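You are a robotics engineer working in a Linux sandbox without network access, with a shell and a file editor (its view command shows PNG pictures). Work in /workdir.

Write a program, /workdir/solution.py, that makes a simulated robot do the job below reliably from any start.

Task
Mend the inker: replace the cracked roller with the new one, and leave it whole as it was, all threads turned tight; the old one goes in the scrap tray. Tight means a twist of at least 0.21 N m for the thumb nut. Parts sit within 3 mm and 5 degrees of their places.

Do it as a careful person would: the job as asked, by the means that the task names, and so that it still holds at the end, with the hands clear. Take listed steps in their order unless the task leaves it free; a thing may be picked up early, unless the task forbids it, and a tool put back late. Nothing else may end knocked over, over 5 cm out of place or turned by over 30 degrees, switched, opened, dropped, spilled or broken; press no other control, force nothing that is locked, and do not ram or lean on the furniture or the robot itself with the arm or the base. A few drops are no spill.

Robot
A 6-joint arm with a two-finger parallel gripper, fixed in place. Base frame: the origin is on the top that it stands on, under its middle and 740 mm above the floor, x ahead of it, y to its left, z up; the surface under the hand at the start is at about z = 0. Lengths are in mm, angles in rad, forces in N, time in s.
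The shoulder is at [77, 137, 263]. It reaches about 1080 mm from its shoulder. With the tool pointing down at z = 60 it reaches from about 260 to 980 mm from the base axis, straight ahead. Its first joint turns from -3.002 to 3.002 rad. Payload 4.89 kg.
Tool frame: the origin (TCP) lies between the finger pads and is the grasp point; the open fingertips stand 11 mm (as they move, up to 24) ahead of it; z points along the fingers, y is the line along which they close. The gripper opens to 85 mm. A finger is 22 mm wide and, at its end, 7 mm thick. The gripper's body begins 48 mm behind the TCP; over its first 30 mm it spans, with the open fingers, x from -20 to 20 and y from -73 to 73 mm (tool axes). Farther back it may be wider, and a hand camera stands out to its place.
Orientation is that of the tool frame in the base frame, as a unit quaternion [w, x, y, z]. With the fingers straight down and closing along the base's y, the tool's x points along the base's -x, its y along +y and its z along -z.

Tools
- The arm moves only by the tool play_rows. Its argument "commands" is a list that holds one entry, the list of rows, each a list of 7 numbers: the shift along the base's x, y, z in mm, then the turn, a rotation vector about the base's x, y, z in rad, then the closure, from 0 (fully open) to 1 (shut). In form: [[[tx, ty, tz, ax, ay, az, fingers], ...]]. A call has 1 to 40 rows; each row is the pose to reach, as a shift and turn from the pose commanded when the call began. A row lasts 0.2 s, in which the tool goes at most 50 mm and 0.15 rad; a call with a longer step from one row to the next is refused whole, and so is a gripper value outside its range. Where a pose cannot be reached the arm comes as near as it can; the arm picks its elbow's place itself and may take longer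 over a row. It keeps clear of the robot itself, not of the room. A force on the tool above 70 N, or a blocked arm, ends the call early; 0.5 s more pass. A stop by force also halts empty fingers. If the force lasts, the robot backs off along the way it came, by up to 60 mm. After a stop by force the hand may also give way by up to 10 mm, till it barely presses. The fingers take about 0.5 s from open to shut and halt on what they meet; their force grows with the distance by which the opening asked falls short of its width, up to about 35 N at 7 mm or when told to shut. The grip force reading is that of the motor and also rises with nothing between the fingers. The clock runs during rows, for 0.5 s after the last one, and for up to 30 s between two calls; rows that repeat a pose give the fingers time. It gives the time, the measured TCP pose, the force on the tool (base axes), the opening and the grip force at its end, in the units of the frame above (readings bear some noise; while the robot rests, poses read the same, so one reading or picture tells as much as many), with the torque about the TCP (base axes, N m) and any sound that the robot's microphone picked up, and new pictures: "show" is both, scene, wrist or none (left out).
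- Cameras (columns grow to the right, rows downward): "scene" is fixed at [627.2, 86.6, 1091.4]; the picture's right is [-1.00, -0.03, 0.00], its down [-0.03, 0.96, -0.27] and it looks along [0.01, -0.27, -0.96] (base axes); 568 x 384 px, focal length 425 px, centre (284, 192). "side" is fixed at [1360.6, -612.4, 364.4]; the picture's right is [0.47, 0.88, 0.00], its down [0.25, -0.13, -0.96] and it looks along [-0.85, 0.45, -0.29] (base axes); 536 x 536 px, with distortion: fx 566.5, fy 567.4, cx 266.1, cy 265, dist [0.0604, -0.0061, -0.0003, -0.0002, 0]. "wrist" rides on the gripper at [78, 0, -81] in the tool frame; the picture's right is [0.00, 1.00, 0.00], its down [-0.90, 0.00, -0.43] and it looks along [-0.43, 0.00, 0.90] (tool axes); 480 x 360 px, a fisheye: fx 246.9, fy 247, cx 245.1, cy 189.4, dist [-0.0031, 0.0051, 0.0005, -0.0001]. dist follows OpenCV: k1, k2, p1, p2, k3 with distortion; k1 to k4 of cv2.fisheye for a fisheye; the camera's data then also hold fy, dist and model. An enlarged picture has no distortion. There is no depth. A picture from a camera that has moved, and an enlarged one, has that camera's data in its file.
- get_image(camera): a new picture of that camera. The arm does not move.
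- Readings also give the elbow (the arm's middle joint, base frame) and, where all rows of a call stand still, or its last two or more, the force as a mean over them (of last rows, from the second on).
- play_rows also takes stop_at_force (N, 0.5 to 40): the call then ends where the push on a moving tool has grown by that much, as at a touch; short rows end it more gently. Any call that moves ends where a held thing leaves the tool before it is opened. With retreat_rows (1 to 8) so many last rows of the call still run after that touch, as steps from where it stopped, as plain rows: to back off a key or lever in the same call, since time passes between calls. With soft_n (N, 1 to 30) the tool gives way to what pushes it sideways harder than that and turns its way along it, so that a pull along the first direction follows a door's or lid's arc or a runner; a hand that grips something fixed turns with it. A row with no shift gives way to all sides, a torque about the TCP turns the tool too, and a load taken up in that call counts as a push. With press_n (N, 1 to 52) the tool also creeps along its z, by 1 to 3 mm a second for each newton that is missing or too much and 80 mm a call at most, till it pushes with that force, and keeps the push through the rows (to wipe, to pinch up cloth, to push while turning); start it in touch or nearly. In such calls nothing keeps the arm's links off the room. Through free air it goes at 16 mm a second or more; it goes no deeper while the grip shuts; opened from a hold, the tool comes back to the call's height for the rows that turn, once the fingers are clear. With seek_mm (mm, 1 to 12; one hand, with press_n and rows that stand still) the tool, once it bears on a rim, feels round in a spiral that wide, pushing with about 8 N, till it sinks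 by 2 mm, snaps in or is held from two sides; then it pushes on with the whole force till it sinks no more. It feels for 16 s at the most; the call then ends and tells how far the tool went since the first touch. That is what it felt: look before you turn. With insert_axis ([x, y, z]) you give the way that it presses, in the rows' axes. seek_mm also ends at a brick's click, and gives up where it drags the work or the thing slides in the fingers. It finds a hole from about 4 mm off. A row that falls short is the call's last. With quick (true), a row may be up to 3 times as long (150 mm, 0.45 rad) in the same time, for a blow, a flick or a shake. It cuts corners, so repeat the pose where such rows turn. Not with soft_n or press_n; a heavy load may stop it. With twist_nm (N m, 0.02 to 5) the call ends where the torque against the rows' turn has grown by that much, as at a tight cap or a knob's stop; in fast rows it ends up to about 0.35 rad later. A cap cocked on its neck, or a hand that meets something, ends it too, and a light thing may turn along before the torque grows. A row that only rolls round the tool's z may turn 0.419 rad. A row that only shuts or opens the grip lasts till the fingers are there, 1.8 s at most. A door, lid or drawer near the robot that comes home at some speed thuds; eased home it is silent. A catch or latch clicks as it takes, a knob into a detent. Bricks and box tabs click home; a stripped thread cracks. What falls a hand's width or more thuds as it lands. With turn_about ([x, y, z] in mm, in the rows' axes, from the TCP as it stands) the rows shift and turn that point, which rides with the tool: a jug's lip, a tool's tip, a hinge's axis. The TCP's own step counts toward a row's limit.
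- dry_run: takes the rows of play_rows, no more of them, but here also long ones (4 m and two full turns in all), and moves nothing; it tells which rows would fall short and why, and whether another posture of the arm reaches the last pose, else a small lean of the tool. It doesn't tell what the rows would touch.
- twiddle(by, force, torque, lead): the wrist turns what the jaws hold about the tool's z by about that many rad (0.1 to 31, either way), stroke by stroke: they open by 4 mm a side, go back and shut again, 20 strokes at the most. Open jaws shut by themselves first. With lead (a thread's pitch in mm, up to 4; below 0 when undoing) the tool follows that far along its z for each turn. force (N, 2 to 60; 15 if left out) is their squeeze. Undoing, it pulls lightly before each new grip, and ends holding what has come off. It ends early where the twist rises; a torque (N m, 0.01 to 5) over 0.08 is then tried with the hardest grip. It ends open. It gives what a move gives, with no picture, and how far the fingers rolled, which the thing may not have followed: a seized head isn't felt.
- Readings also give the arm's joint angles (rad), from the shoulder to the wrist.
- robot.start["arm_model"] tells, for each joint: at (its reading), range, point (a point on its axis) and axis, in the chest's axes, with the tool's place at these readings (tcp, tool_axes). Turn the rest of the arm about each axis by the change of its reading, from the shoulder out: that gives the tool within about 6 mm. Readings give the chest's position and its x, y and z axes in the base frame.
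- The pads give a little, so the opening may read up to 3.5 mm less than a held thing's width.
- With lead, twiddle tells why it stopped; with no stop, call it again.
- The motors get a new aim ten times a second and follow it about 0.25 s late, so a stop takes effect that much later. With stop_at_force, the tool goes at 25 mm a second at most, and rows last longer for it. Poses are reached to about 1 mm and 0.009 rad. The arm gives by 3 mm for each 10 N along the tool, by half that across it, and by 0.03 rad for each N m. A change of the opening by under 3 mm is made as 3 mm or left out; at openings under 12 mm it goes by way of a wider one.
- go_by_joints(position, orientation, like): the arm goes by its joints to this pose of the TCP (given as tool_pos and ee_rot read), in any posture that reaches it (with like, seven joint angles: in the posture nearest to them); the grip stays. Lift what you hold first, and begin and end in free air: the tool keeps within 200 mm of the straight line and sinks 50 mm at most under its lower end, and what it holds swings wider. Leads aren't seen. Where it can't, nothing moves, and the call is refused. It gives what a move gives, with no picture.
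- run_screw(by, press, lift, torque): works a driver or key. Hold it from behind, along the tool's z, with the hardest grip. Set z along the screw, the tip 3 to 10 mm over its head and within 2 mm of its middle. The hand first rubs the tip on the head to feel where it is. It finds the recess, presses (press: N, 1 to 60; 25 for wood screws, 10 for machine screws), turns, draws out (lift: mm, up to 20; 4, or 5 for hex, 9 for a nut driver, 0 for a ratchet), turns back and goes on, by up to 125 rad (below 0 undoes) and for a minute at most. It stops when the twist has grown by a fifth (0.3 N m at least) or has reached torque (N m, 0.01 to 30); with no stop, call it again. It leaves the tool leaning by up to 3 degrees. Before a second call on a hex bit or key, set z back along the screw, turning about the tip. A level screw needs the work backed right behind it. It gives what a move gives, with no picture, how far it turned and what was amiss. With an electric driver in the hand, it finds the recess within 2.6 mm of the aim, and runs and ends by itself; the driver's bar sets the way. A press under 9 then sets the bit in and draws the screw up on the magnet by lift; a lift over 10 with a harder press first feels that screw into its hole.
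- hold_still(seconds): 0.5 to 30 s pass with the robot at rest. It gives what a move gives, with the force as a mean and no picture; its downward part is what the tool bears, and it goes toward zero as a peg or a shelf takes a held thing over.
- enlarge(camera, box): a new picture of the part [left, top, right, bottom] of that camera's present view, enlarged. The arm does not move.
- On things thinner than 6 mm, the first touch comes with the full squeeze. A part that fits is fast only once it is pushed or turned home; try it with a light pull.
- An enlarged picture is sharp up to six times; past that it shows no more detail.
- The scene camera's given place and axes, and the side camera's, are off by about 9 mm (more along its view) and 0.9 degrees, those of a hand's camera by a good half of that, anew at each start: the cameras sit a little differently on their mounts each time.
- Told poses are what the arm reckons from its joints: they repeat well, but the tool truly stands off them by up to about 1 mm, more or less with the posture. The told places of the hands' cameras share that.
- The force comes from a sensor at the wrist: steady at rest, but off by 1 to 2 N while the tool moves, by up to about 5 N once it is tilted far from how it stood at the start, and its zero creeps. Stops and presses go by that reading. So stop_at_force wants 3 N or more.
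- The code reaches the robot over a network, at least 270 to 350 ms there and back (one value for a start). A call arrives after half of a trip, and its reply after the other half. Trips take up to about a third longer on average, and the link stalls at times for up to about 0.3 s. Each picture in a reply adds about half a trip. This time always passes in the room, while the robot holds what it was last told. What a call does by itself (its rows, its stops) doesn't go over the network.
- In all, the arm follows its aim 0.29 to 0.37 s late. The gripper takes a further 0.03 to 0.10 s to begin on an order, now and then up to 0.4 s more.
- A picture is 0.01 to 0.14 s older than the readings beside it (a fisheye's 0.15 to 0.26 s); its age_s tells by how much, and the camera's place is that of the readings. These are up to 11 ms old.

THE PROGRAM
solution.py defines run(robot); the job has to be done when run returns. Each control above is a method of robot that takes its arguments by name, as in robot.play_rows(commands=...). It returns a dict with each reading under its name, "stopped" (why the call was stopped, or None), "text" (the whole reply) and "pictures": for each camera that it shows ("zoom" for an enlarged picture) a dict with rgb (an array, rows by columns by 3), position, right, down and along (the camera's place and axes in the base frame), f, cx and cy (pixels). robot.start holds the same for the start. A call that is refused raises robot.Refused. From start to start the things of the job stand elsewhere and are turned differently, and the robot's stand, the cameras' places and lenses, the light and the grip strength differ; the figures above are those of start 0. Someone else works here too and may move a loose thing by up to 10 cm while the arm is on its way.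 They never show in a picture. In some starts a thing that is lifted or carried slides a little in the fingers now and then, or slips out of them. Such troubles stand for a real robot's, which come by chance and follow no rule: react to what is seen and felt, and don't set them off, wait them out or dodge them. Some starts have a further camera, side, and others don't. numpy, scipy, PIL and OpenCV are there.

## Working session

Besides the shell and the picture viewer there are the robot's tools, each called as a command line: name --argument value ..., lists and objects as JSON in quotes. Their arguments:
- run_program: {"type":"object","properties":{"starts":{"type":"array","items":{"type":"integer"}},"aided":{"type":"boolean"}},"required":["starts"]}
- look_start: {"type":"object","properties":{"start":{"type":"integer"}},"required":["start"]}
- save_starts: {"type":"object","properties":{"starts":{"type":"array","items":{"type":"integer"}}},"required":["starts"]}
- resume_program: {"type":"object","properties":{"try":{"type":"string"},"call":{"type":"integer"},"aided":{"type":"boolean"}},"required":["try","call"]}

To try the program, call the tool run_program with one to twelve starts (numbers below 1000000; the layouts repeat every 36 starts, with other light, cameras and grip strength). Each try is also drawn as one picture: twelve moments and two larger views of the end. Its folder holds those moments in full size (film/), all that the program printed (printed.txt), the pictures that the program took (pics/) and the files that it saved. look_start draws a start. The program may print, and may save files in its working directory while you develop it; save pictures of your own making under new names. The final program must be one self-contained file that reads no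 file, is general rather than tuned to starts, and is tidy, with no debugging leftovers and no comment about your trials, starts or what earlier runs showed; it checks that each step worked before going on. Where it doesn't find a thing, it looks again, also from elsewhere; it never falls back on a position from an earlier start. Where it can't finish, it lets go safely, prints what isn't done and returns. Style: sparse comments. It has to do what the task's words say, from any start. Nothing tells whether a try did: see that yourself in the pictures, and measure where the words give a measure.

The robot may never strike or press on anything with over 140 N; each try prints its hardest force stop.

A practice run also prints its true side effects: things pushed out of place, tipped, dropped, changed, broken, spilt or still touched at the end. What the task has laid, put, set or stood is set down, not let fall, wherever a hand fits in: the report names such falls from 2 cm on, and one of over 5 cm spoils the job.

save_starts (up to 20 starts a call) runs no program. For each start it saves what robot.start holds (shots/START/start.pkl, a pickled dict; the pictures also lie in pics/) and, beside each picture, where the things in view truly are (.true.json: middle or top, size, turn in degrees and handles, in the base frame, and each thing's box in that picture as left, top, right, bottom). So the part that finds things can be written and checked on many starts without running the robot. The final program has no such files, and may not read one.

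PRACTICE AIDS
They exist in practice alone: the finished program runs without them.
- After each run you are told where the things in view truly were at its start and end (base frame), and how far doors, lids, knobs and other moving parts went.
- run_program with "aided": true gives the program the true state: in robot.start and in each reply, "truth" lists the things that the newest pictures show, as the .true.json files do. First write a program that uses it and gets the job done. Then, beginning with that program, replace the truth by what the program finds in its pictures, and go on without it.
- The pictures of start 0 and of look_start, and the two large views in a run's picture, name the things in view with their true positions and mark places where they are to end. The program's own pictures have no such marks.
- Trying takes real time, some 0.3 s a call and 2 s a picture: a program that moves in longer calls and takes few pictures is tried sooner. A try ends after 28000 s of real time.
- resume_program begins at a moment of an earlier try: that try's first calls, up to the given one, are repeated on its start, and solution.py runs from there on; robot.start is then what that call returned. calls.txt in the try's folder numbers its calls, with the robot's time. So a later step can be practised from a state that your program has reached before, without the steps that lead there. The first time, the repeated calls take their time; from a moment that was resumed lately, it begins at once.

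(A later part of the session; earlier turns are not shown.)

View /tmp/scene0.png

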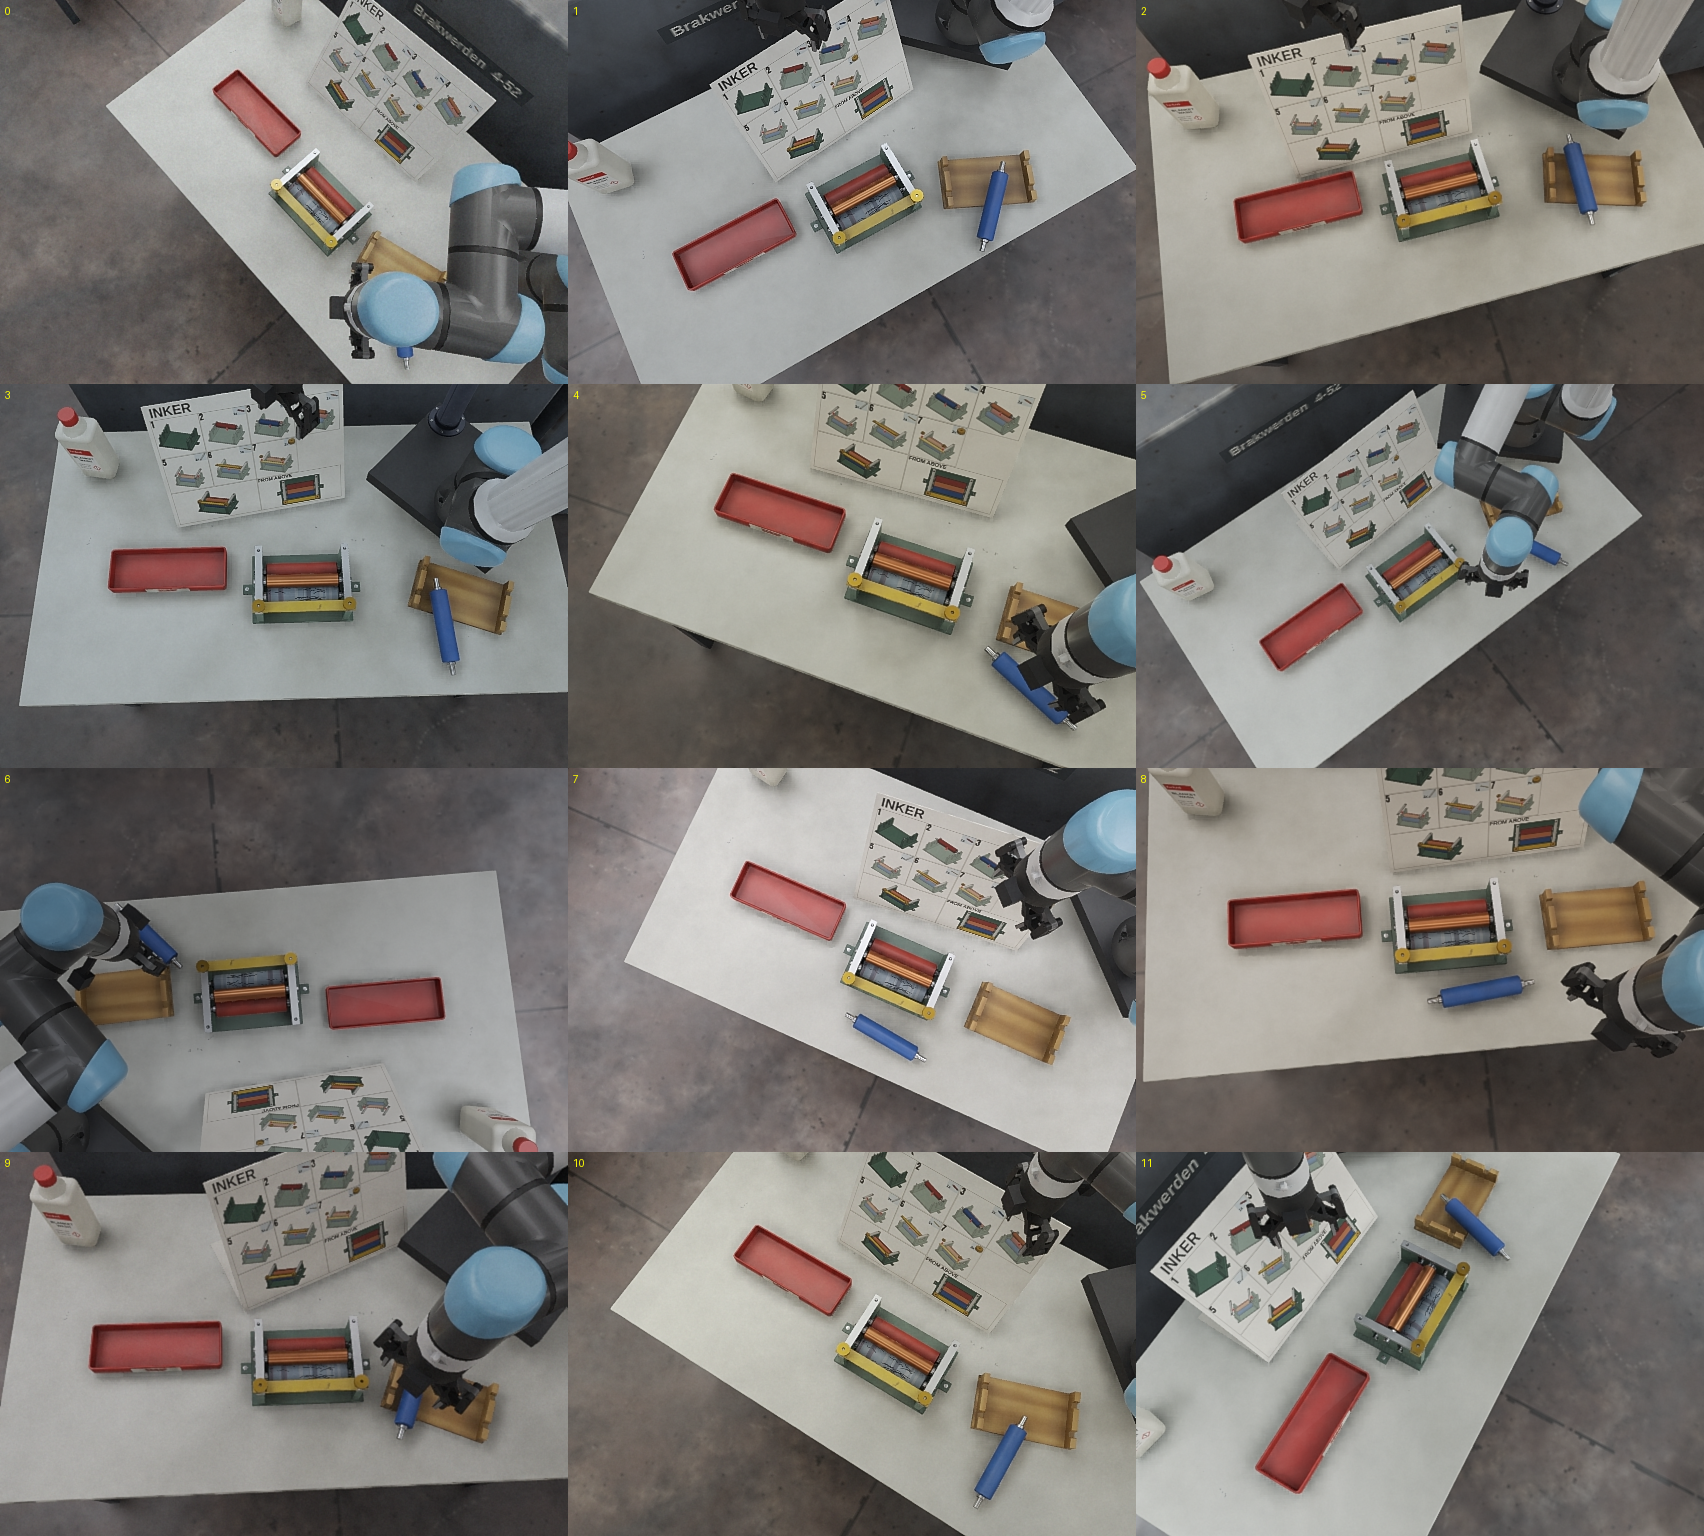

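View /tmp/scene1.png

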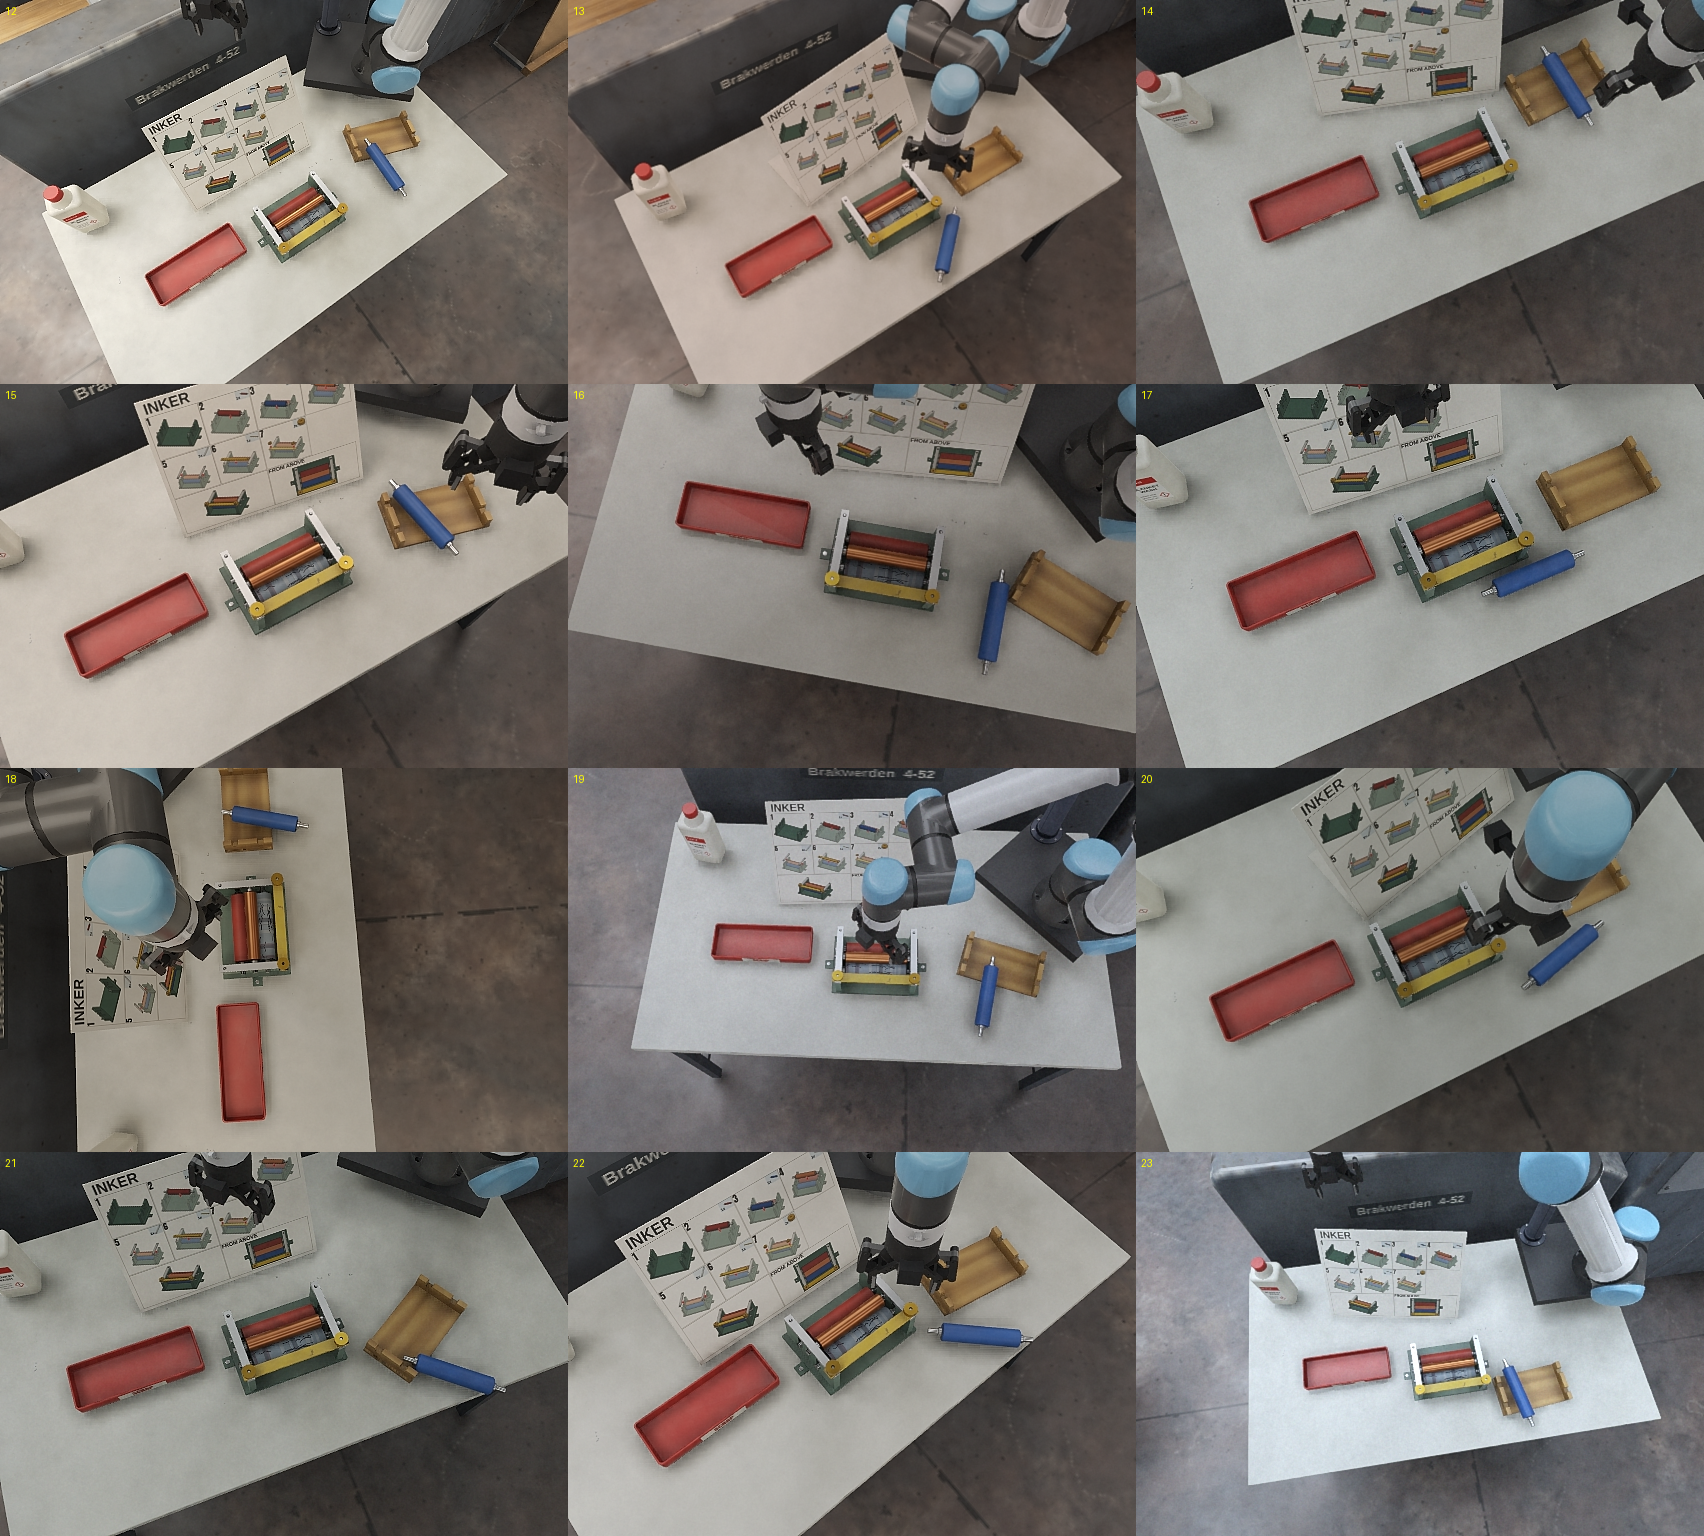

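View /tmp/scene2.png

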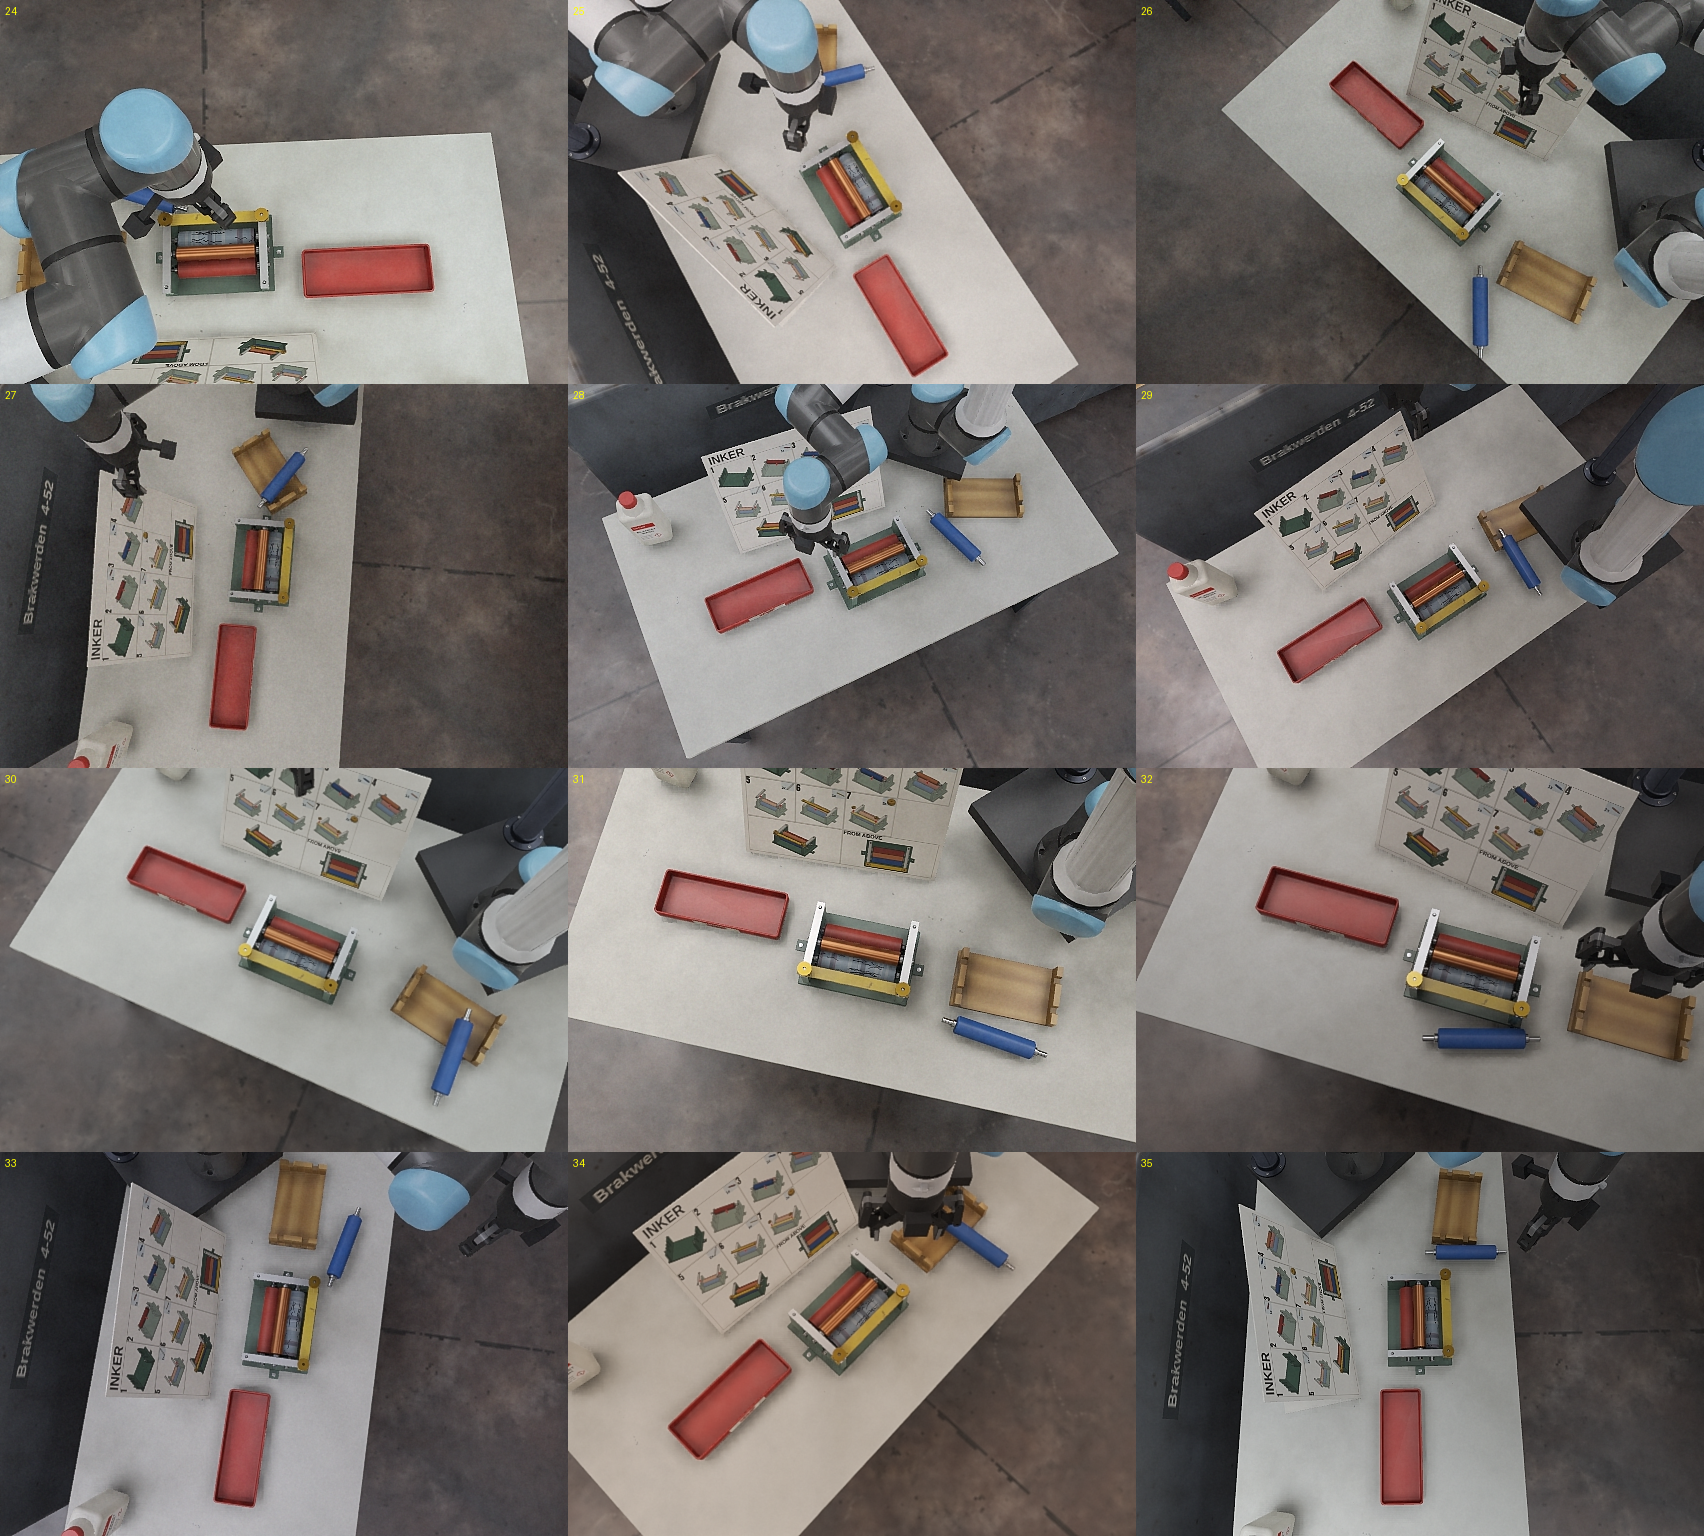

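```bash
cd /workdir; cat > lib0.py <<'E'
import numpy as np, pickle
from scipy.spatial.transform import Rotation as Rot

def down(yaw, tilt=0.0):
    """tool x along heading yaw, z down; tilt about tool y"""
    c,s=np.cos(yaw),np.sin(yaw)
    R=np.array([[c,s,0],[s,-c,0],[0,0,-1.]])
    return R@Rot.from_rotvec([0,tilt,0]).as_matrix()
def quat(q): return Rot.from_quat([q[1],q[2],q[3],q[0]]).as_matrix()
class Arm:
    def __init__(s,robot):
        s.r=robot; s.last=robot.start
        s.p=np.array(s.last['tool_pos'],float); s.R=quat(s.last['ee_rot']); s.g=0
    def move(s,p=None,R=None,g=None,v=45,w=.14,hold=0,**k):
        p=s.p if p is None else np.array(p,float); R=s.R if R is None else R
        g=s.g if g is None else g
        d=p-s.p; rv=Rot.from_matrix(R@s.R.T).as_rotvec()
        n=max(1,int(np.ceil(max(np.linalg.norm(d)/v,np.linalg.norm(rv)/w))))
        rows=[[*(d*i/n),*(rv*i/n),g] for i in range(1,n+1)]
        rows+=[rows[-1]]*hold
        rows=[[float(x) for x in r] for r in rows]
        s.last=s.r.play_rows(commands=[rows],**k)
        s.p,s.R,s.g=p,R,g
        if s.last['stopped']:
            print('STOP',s.last['stopped'])
            s.p=np.array(s.last['tool_pos'],float)
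        return s.last
E
cat lib0.py > solution.py; cat >> solution.py <<'E'
def run(robot):
    a=Arm(robot)
    print(robot.start['truth'])
    robot.enlarge(camera='scene',box=[130,0,360,150])
    robot.enlarge(camera='scene',box=[235,150,370,250])
    robot.enlarge(camera='scene',box=[395,165,530,300])
    C=np.array([438,-156,0.]); y=np.radians(135); U=np.array([np.cos(y),np.sin(y),0]); V=np.array([np.cos(y-np.pi/2),np.sin(y-np.pi/2),0]);Z=np.array([0,0,1.])
    r=a.move(C+Z*360+V*40,down(y-np.pi/2),show='both'); print(r['text'])
    r=a.move(C+Z*200+V*40,show='both'); print(r['text'])
    r=a.move(C+Z*130+V*60+U*96,show='wrist'); print(r['text'])
    robot.enlarge(camera='wrist',box=[140,80,360,280])
    r=a.move(C+Z*130+U*130,down(y),show='wrist'); print(r['text'])
    robot.enlarge(camera='wrist',box=[80,40,400,280])
    robot.get_image(camera='side')
E
```

```text
(no output)
```

run_program --starts '[3]' --aided true

```text
start 3: the program ran to its end; ended at 15 s after 10 calls; force stops 0; side effects: none; picture: runs/003_start3/film.png
truly, at the start (base frame, mm): damper roller middle [418.0, -176.0, 42.0], turned 135.0 degrees; new roller middle [289.0, 139.0, 25.0], turned 49.0 degrees; copper rider middle [438.0, -156.0, 60.0], turned 135.0 degrees; keeper bar middle [506.0, -223.0, 78.0], turned 135.0 degrees; keeper bar middle [371.0, -88.0, 78.0], turned 135.0 degrees; finger guard middle [485.0, -109.0, 86.0], turned 135.0 degrees; thumb nut middle [553.0, -177.0, 95.0], turned 135.0 degrees; thumb nut middle [417.0, -41.0, 95.0], turned 135.0 degrees; cracked roller middle [459.0, -135.0, 42.0], turned 135.0 degrees; scrap tray inside top [622.0, -410.0, 4.0], turned 135.0 degrees; inker leaflet middle [307.0, -438.0,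 133.0], turned 145.0 degrees
truly, at the end (base frame, mm): damper roller middle [418.0, -176.0, 42.0], turned 135.0 degrees; new roller middle [289.0, 139.0, 25.0], turned 49.0 degrees; copper rider middle [438.0, -156.0, 60.0], turned 135.0 degrees; keeper bar middle [506.0, -223.0, 78.0], turned 135.0 degrees; keeper bar middle [371.0, -88.0, 78.0], turned 135.0 degrees; finger guard middle [485.0, -109.0, 86.0], turned 135.0 degrees; thumb nut middle [553.0, -177.0, 95.0], turned 135.0 degrees; thumb nut middle [417.0, -41.0, 95.0], turned 135.0 degrees; cracked roller middle [459.0, -135.0, 42.0], turned 135.0 degrees; scrap tray inside top [622.0, -410.0, 4.0], turned 135.0 degrees; roller cradle middle [202.0, 124.0, 19.0], turned 115.0 degrees; inker leaflet middle [307.0, -438.0, 133.0], turned 145.0 degrees
: 0, 'foot_top_z': [74.0, 83.0]}, {'name': 'finger guard', 'centre': [485.0, -109.0, 86.0], 'size': [220.0, 22.0, 6.0], 'yaw': 135.0, 'tilt': 0, 'foot_top_z': [83.0, 89.0]}, {'name': 'thumb nut', 'centre': [553.0, -177.0, 95.0], 'size': [28.0, 28.0, 13.0], 'yaw': 135.0, 'tilt': 0, 'foot_top_z': [89.0, 102.0]}, {'name': 'thumb nut', 'centre': [417.0, -41.0, 95.0], 'size': [28.0, 28.0, 13.0], 'yaw': 135.0, 'tilt': 0, 'foot_top_z': [89.0, 102.0]}, {'name': 'cracked roller', 'centre': [459.0, -135.0, 42.0], 'size': [218.0, 38.0, 38.0], 'yaw': 135.0, 'tilt': 0, 'foot_top_z': [23.0, 61.0]}, {'name': 'scrap tray inside', 'top': [622.0, -410.0, 4.0], 'size': [256.0, 86.0], 'yaw': 135.0}, {'name': 'inker leaflet', 'centre': [307.0, -438.0, 133.0], 'size': [420.0, 193.0, 265.0], 'yaw': 145.0, 'tilt': 0, 'foot_top_z': [0.0, 265.0]}]
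time: 5.7
tool_pos: [466.4, -127.6, 359.9]
ee_rot: [0.0, 0.925, 0.381, 0.0]
ft_force: [-0.6, 0.2, -0.1]
ft_torque: [-0.03, -0.1, 0.01]
finger_gap: 85.3
grasp_force: 0.0
joint angles: [-0.625, -0.188, 0.0, 1.962, 1.773, 1.571, 1.735]
elbow: [-1.1, 51.8, 680.0]
joints allow a turn about the tool's z of: [1.222, -4.712]
chest position: [-0.1, 0.2, 263.1]
chest axes: [[1.0, 0.0, 0.0], [0.0, 1.0, 0.0], [0.0, 0.0, 1.0]]
time: 7.9
tool_pos: [466.4, -127.4, 199.7]
ee_rot: [0.0, 0.923, 0.384, -0.001]
ft_force: [-0.7, 0.5, 0.7]
ft_torque: [-0.06, -0.1, 0.0]
finger_gap: 85.3
grasp_force: 0.2
joint angles: [-0.623, 0.0, 0.0, 2.25, 2.248, 1.571, 1.731]
elbow: [63.9, 5.9, 687.8]
joints allow a turn about the tool's z of: [1.222, -4.712]
chest position: [-0.1, 0.2, 263.1]
chest axes: [[1.0, 0.0, 0.0], [0.0, 1.0, 0.0], [0.0, 0.0, 1.0]]
time: 9.8
tool_pos: [412.4, -45.0, 130.0]
ee_rot: [0.001, 0.924, 0.383, 0.0]
ft_force: [-0.2, -0.1, 0.4]
ft_torque: [0.02, -0.03, 0.01]
finger_gap: 85.3
grasp_force: 0.1
joint angles: [-0.511, -0.007, 0.0, 2.515, 2.51, 1.573, 1.843]
elbow: [61.1, 6.9, 688.1]
joints allow a turn about the tool's z of: [1.222, -4.887]
chest position: [-0.1, 0.2, 263.1]
chest axes: [[1.0, 0.0, 0.0], [0.0, 1.0, 0.0], [0.0, 0.0, 1.0]]
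time: 13.8
tool_pos: [345.6, -64.3, 129.6]
ee_rot: [0.001, 0.383, 0.924, 0.001]
ft_force: [-0.1, 0.3, 0.4]
ft_torque: [-0.03, 0.0, 0.01]
finger_gap: 85.3
grasp_force: 0.1
joint angles: [-0.7, -0.195, 0.0, 2.672, 2.478, 1.567, 0.084]
elbow: [2.0, 57.9, 680.0]
joints allow a turn about the tool's z of: [2.967, -3.142]
chest position: [-0.1, 0.2, 263.1]
chest axes: [[1.0, 0.0, 0.0], [0.0, 1.0, 0.0], [0.0, 0.0, 1.0]]
```

```bash
cd /workdir; ls runs/003_start3 runs/003_start3/*/; cat runs/003_start3/calls.txt | cut -c1-200; python3 -c "
from PIL import Image; import glob
for f in sorted(glob.glob('runs/003_start3/pics/*.png')): print(f,Image.open(f).size)"; cat runs/003_start3/pics/*zoom*.json | cut -c1-600|head -20
```

```text
runs/003_start3:
calls.txt
film
film.png
pics
printed.txt
solution.py

runs/003_start3/film/:
00_0s.png
01_0s.png
02_6s.png
03_6s.png
04_6s.png
05_8s.png
06_8s.png
07_14s.png
08_14s.png
09_14s.png
10_15s.png
11_15s.png

runs/003_start3/pics/:
000_scene.json
000_scene.png
000_side.json
000_side.png
000_wrist.json
000_wrist.png
001_zoom.json
001_zoom.png
002_zoom.json
002_zoom.png
003_zoom.json
003_zoom.png
004_scene.json
004_scene.png
004_wrist.json
004_wrist.png
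005_scene.json
005_scene.png
005_wrist.json
005_wrist.png
006_wrist.json
006_wrist.png
007_zoom.json
007_zoom.png
008_wrist.json
008_wrist.png
010_zoom.json
010_zoom.png
011_side.json
011_side.png
1 0.2 s enlarge
2 0.7 s enlarge
3 1.2 s enlarge
4 5.7 s play_rows
5 7.9 s play_rows
6 9.8 s play_rows
7 10.3 s enlarge
8 13.8 s play_rows
9 14.3 s enlarge
10 14.9 s get_image
runs/003_start3/pics/000_scene.png (568, 384)
runs/003_start3/pics/000_side.png (536, 536)
runs/003_start3/pics/000_wrist.png (480, 360)
runs/003_start3/pics/001_zoom.png (568, 384)
runs/003_start3/pics/002_zoom.png (568, 384)
runs/003_start3/pics/003_zoom.png (568, 384)
runs/003_start3/pics/004_scene.png (568, 384)
runs/003_start3/pics/004_wrist.png (480, 360)
runs/003_start3/pics/005_scene.png (568, 384)
runs/003_start3/pics/005_wrist.png (480, 360)
runs/003_start3/pics/006_wrist.png (480, 360)
runs/003_start3/pics/007_zoom.png (480, 480)
runs/003_start3/pics/008_wrist.png (480, 360)
runs/003_start3/pics/010_zoom.png (480, 480)
runs/003_start3/pics/011_side.png (536, 536)
{"position": [696.6, 45.5, 1050.0], "right": [-0.692, 0.7219, 0.0], "down": [0.6813, 0.653, -0.3307], "along": [-0.2387, -0.2288, -0.9437], "f": 1167.0, "cx": 380.3, "cy": 474.2, "age_s": 0.046}{"position": [696.6, 45.5, 1050.0], "right": [-0.692, 0.7219, 0.0], "down": [0.6813, 0.653, -0.3307], "along": [-0.2387, -0.2288, -0.9437], "f": 1814.7, "cx": 213.0, "cy": 161.3, "age_s": 0.054}{"position": [696.6, 45.5, 1050.0], "right": [-0.692, 0.7219, 0.0], "down": [0.6813, 0.653, -0.3307], "along": [-0.2387, -0.2288, -0.9437], "f": 1344.2, "cx": -223.7, "cy": 76.8, "age_s": 0.043}{"position": [467.
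```

```bash
cd /workdir; cat > mont.py <<'E'
import sys
from PIL import Image, ImageDraw
out,cols,sc=sys.argv[1],int(sys.argv[2]),float(sys.argv[3])
ims=[Image.open(f).convert('RGB') for f in sys.argv[4:]]
ims=[i.resize((int(i.width*sc),int(i.height*sc)),Image.LANCZOS) for i in ims]
w=max(i.width for i in ims);h=max(i.height for i in ims)
W=Image.new('RGB',(w*cols,h*((len(ims)+cols-1)//cols)))
for k,i in enumerate(ims):
    ImageDraw.Draw(i).text((3,3),sys.argv[4+k].replace('runs/','').replace('pics/',''),fill=(255,255,0))
    W.paste(i,(w*(k%cols),h*(k//cols)))
W.save(out)
E
P=runs/003_start3/pics; python3 mont.py /tmp/m.png 2 1.5 $P/00[123]_zoom.png $P/011_side.png;  python3 mont.py /tmp/m2.png 3 1.3 $P/00[4568]_wrist.png $P/007_zoom.png $P/010_zoom.png; cat $P/007_zoom.json $P/006_wrist.json
```

```text
{"position": [467.7, 9.9, 212.3], "right": [0.7065, -0.7077, -0.0003], "down": [-0.638, -0.6371, 0.4325], "along": [-0.3063, -0.3054, -0.9016], "f": 465.2, "cx": 227.4, "cy": 262.8, "age_s": 0.199}{"position": [467.5, 10.4, 211.9], "right": [0.7068, -0.7074, 0.0013], "down": [-0.6378, -0.6365, 0.4337], "along": [-0.306, -0.3074, -0.901], "f": 246.9, "cx": 245.1, "cy": 189.4, "fy": 247.0, "dist": [-0.0031, 0.0051, 0.0005, -0.0001], "model": "fisheye", "age_s": 0.223}
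```

View /tmp/m.png

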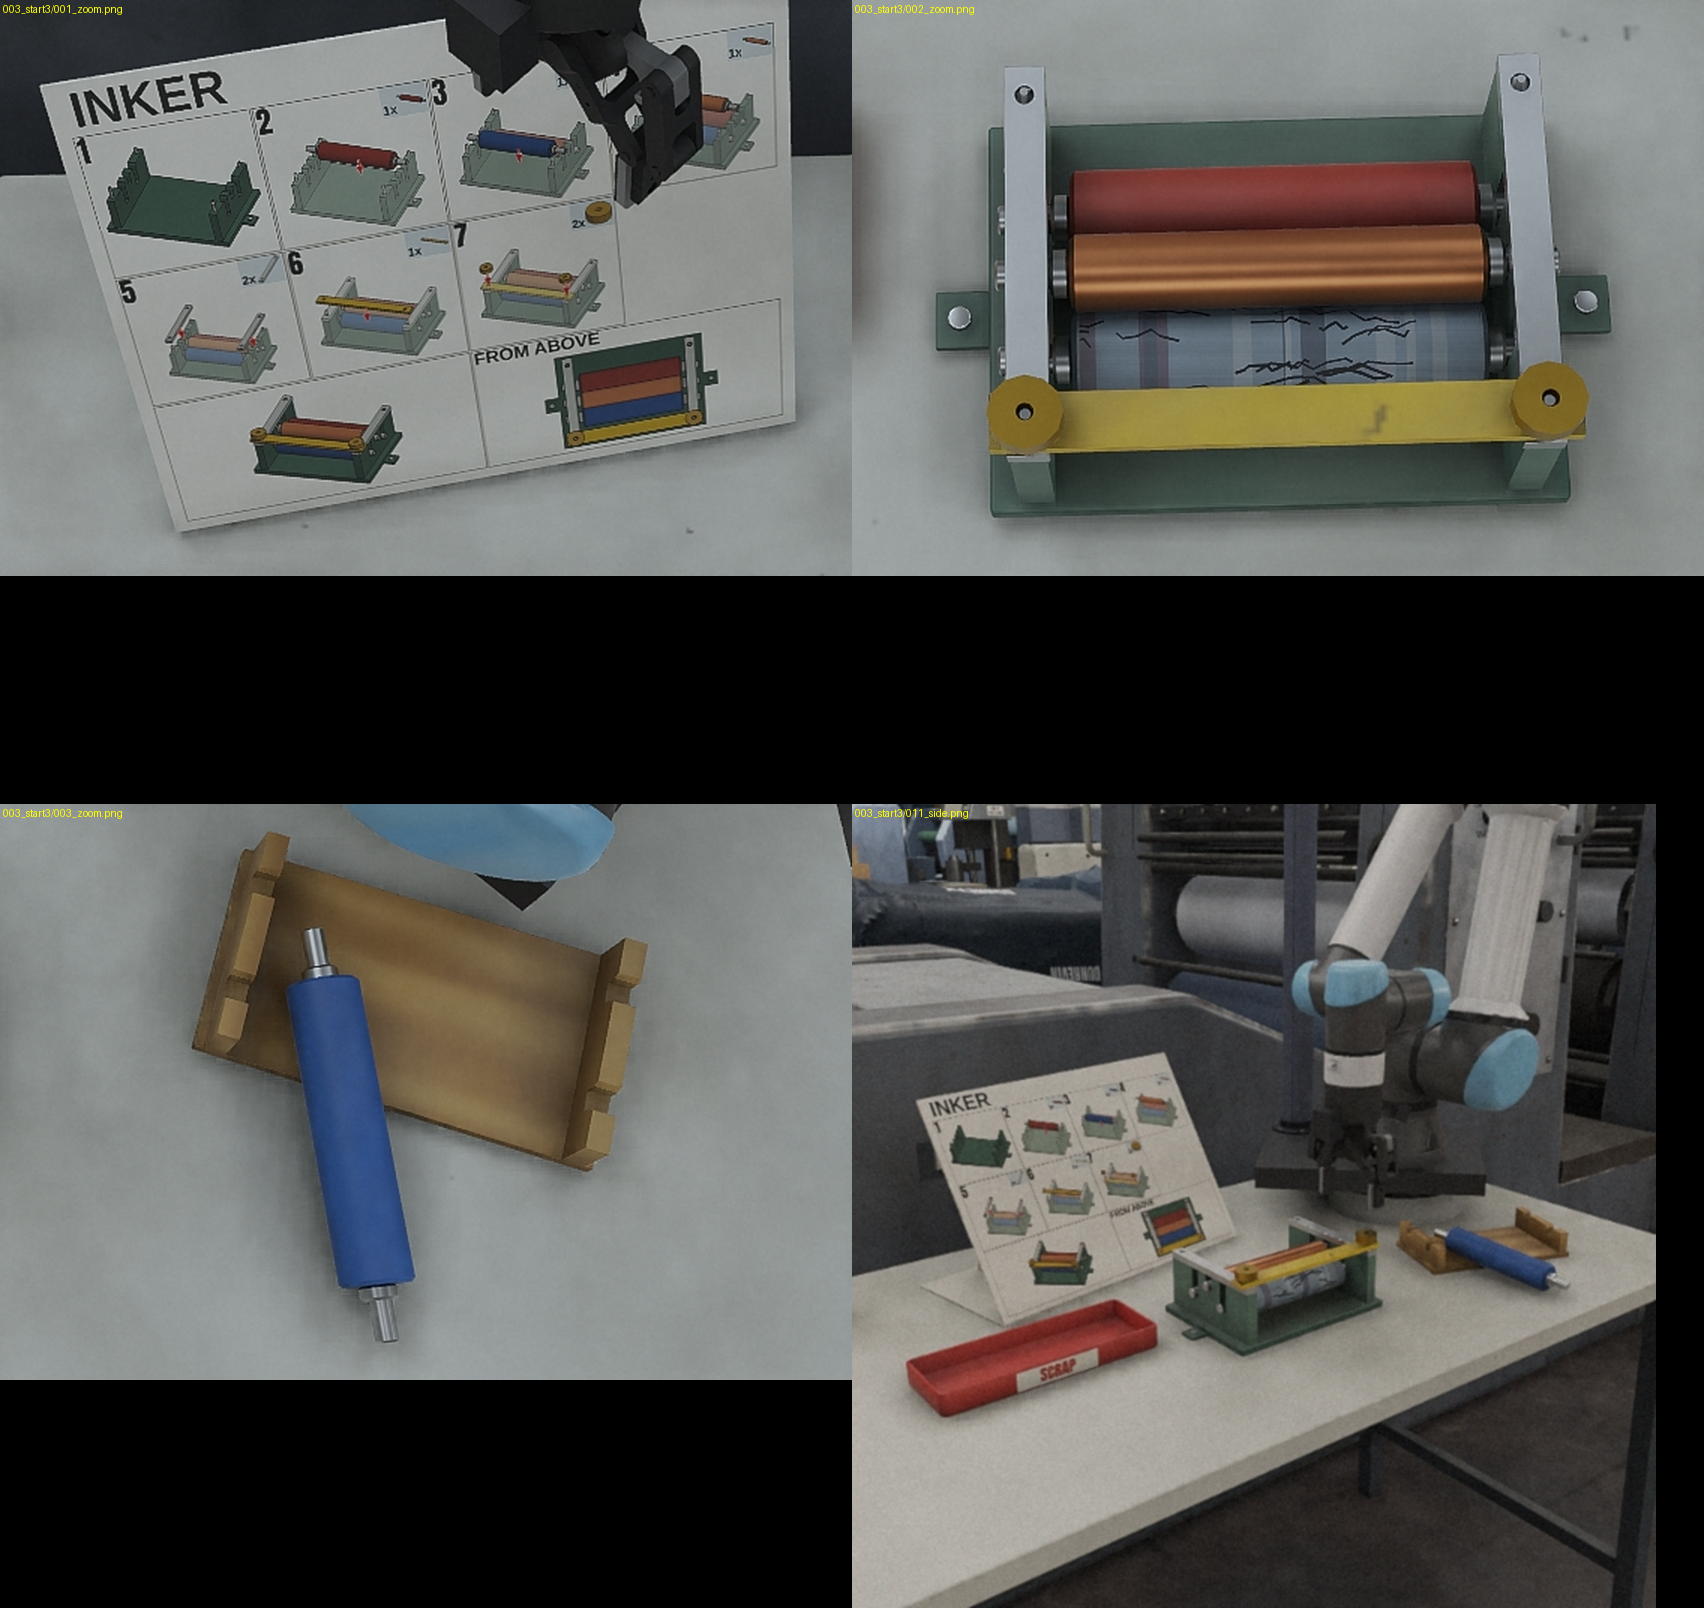

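View /tmp/m2.png

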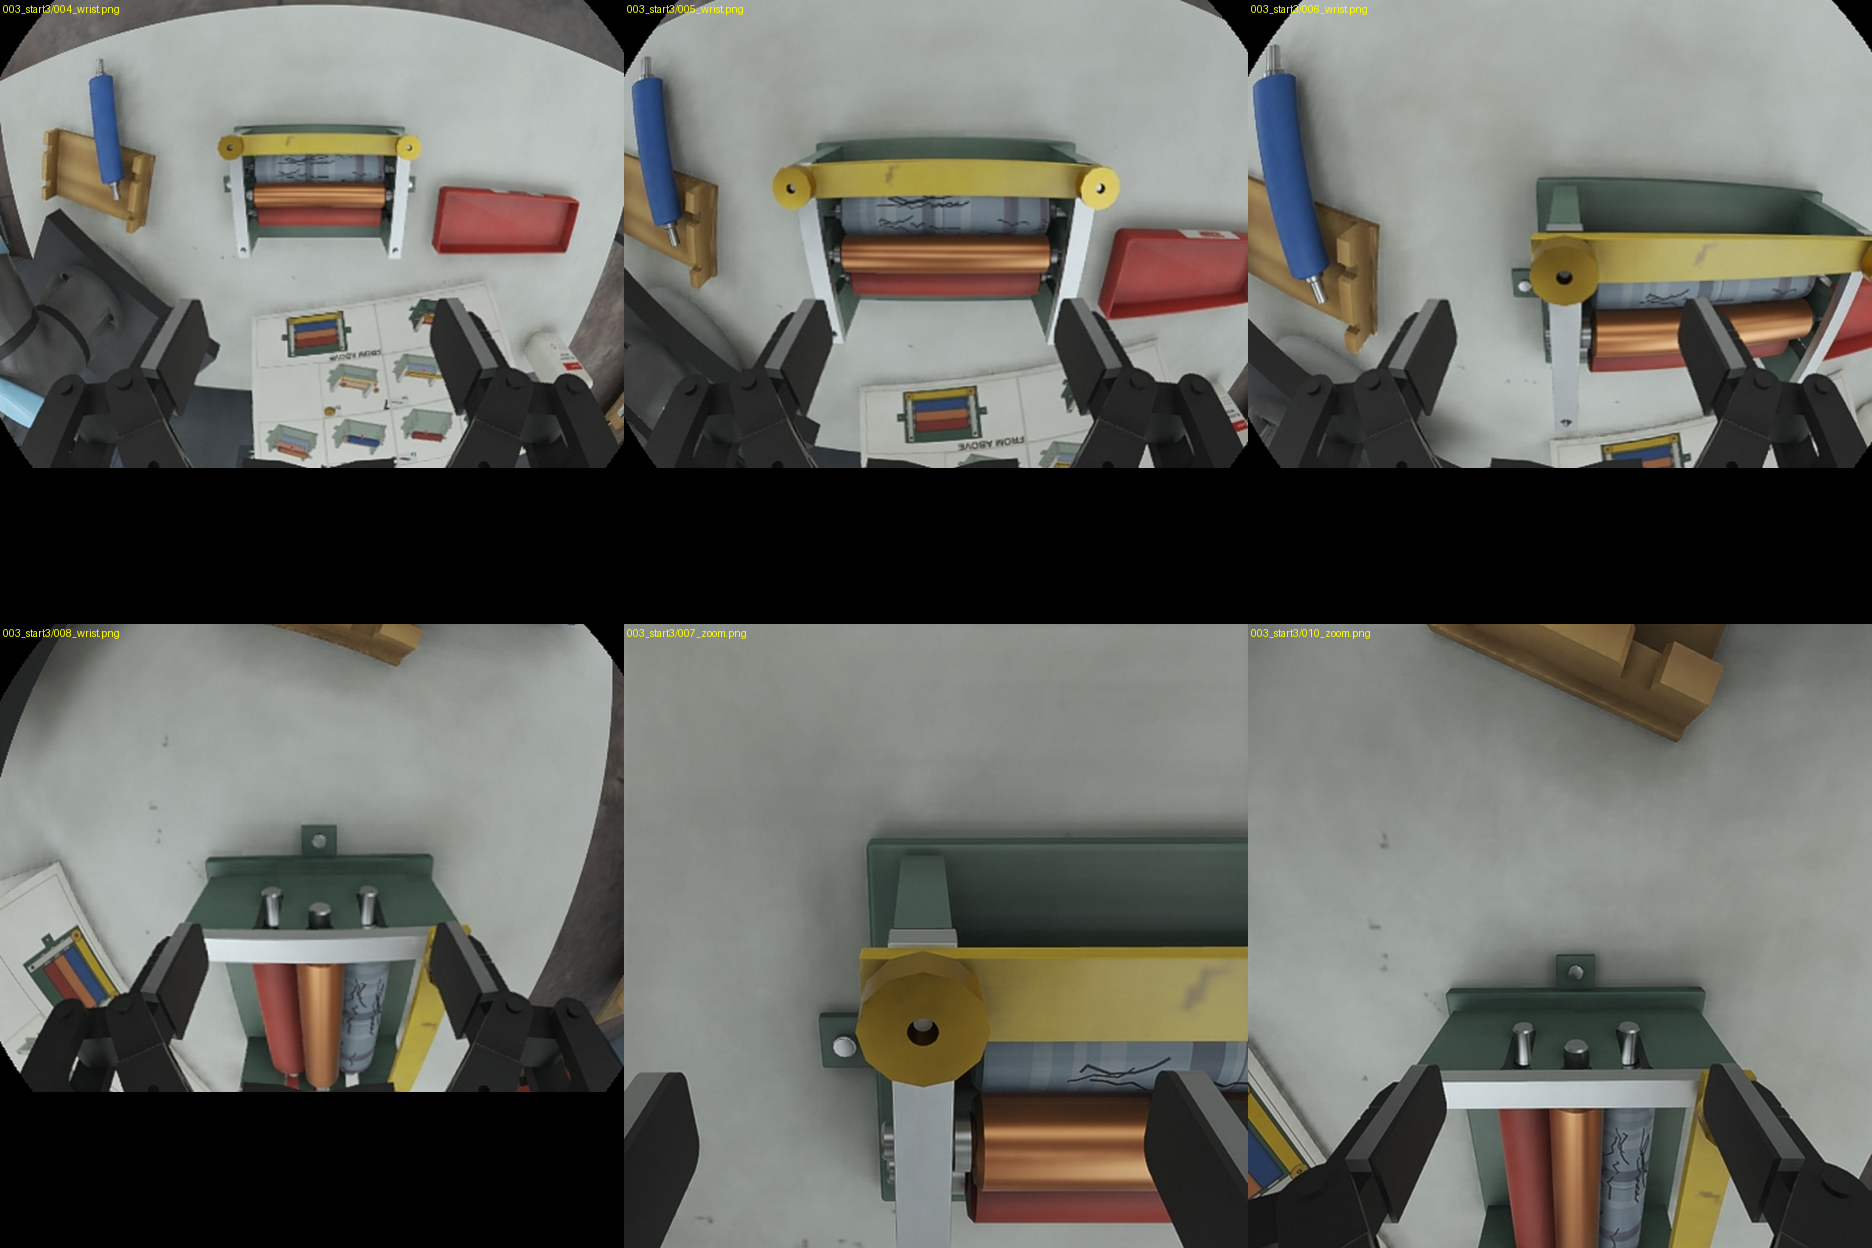

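```bash
cd /workdir; cat >> lib0.py <<'E'
def clo(w): return float(np.clip(1-w/85.,0,1))
def brief(r,tag=''):
    t=[l for l in r['text'].split('\n') if not l.startswith(('chest','elbow','ee_rot'))]
    print(tag,' | '.join(t))
def tr(r,names):
    for t in r.get('truth',[]):
        if t['name'] in names: print('   T',t['name'],t.get('centre'),t['yaw'],t.get('tilt'),t.get('foot_top_z'))
TH=np.radians(45); C0=np.array([438.4,-155.6,0.])
RC=Rot.from_rotvec([0,0,TH]).as_matrix()
def W(x,y,z): return C0+RC@np.array([x,y,z],float)
E
cat lib0.py > solution.py; cat >> solution.py <<'E'
def run(robot):
    a=Arm(robot)
    a.move(W(150,-150,360),down(TH+np.pi/2))
    for w in (85,50,38,28,16):
        r=a.move(W(150,-150,32),g=clo(w),hold=3); brief(r,f'w{w}')
        r=a.move(W(150,-150,5),v=1,stop_at_force=4); brief(r,'touch')
        r=robot.hold_still(seconds=.6); brief(r,'hold')
        a.move(W(150,-150,32))
    a.move(W(150,-150,150),g=clo(45))
    a.move(W(66,-96,150))
    r=a.move(W(66,-96,115),v=15,hold=2,show='wrist'); brief(r)
    r=robot.twiddle(by=-31,lead=-1.0,force=30,torque=1.0); brief(r,'tw'); print(r.keys())
    r=robot.get_image(camera='wrist'); tr(r,['thumb nut']); print(r.keys())
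    r=robot.enlarge(camera='wrist',box=[165,150,325,310])
E
```

```text
(no output)
```

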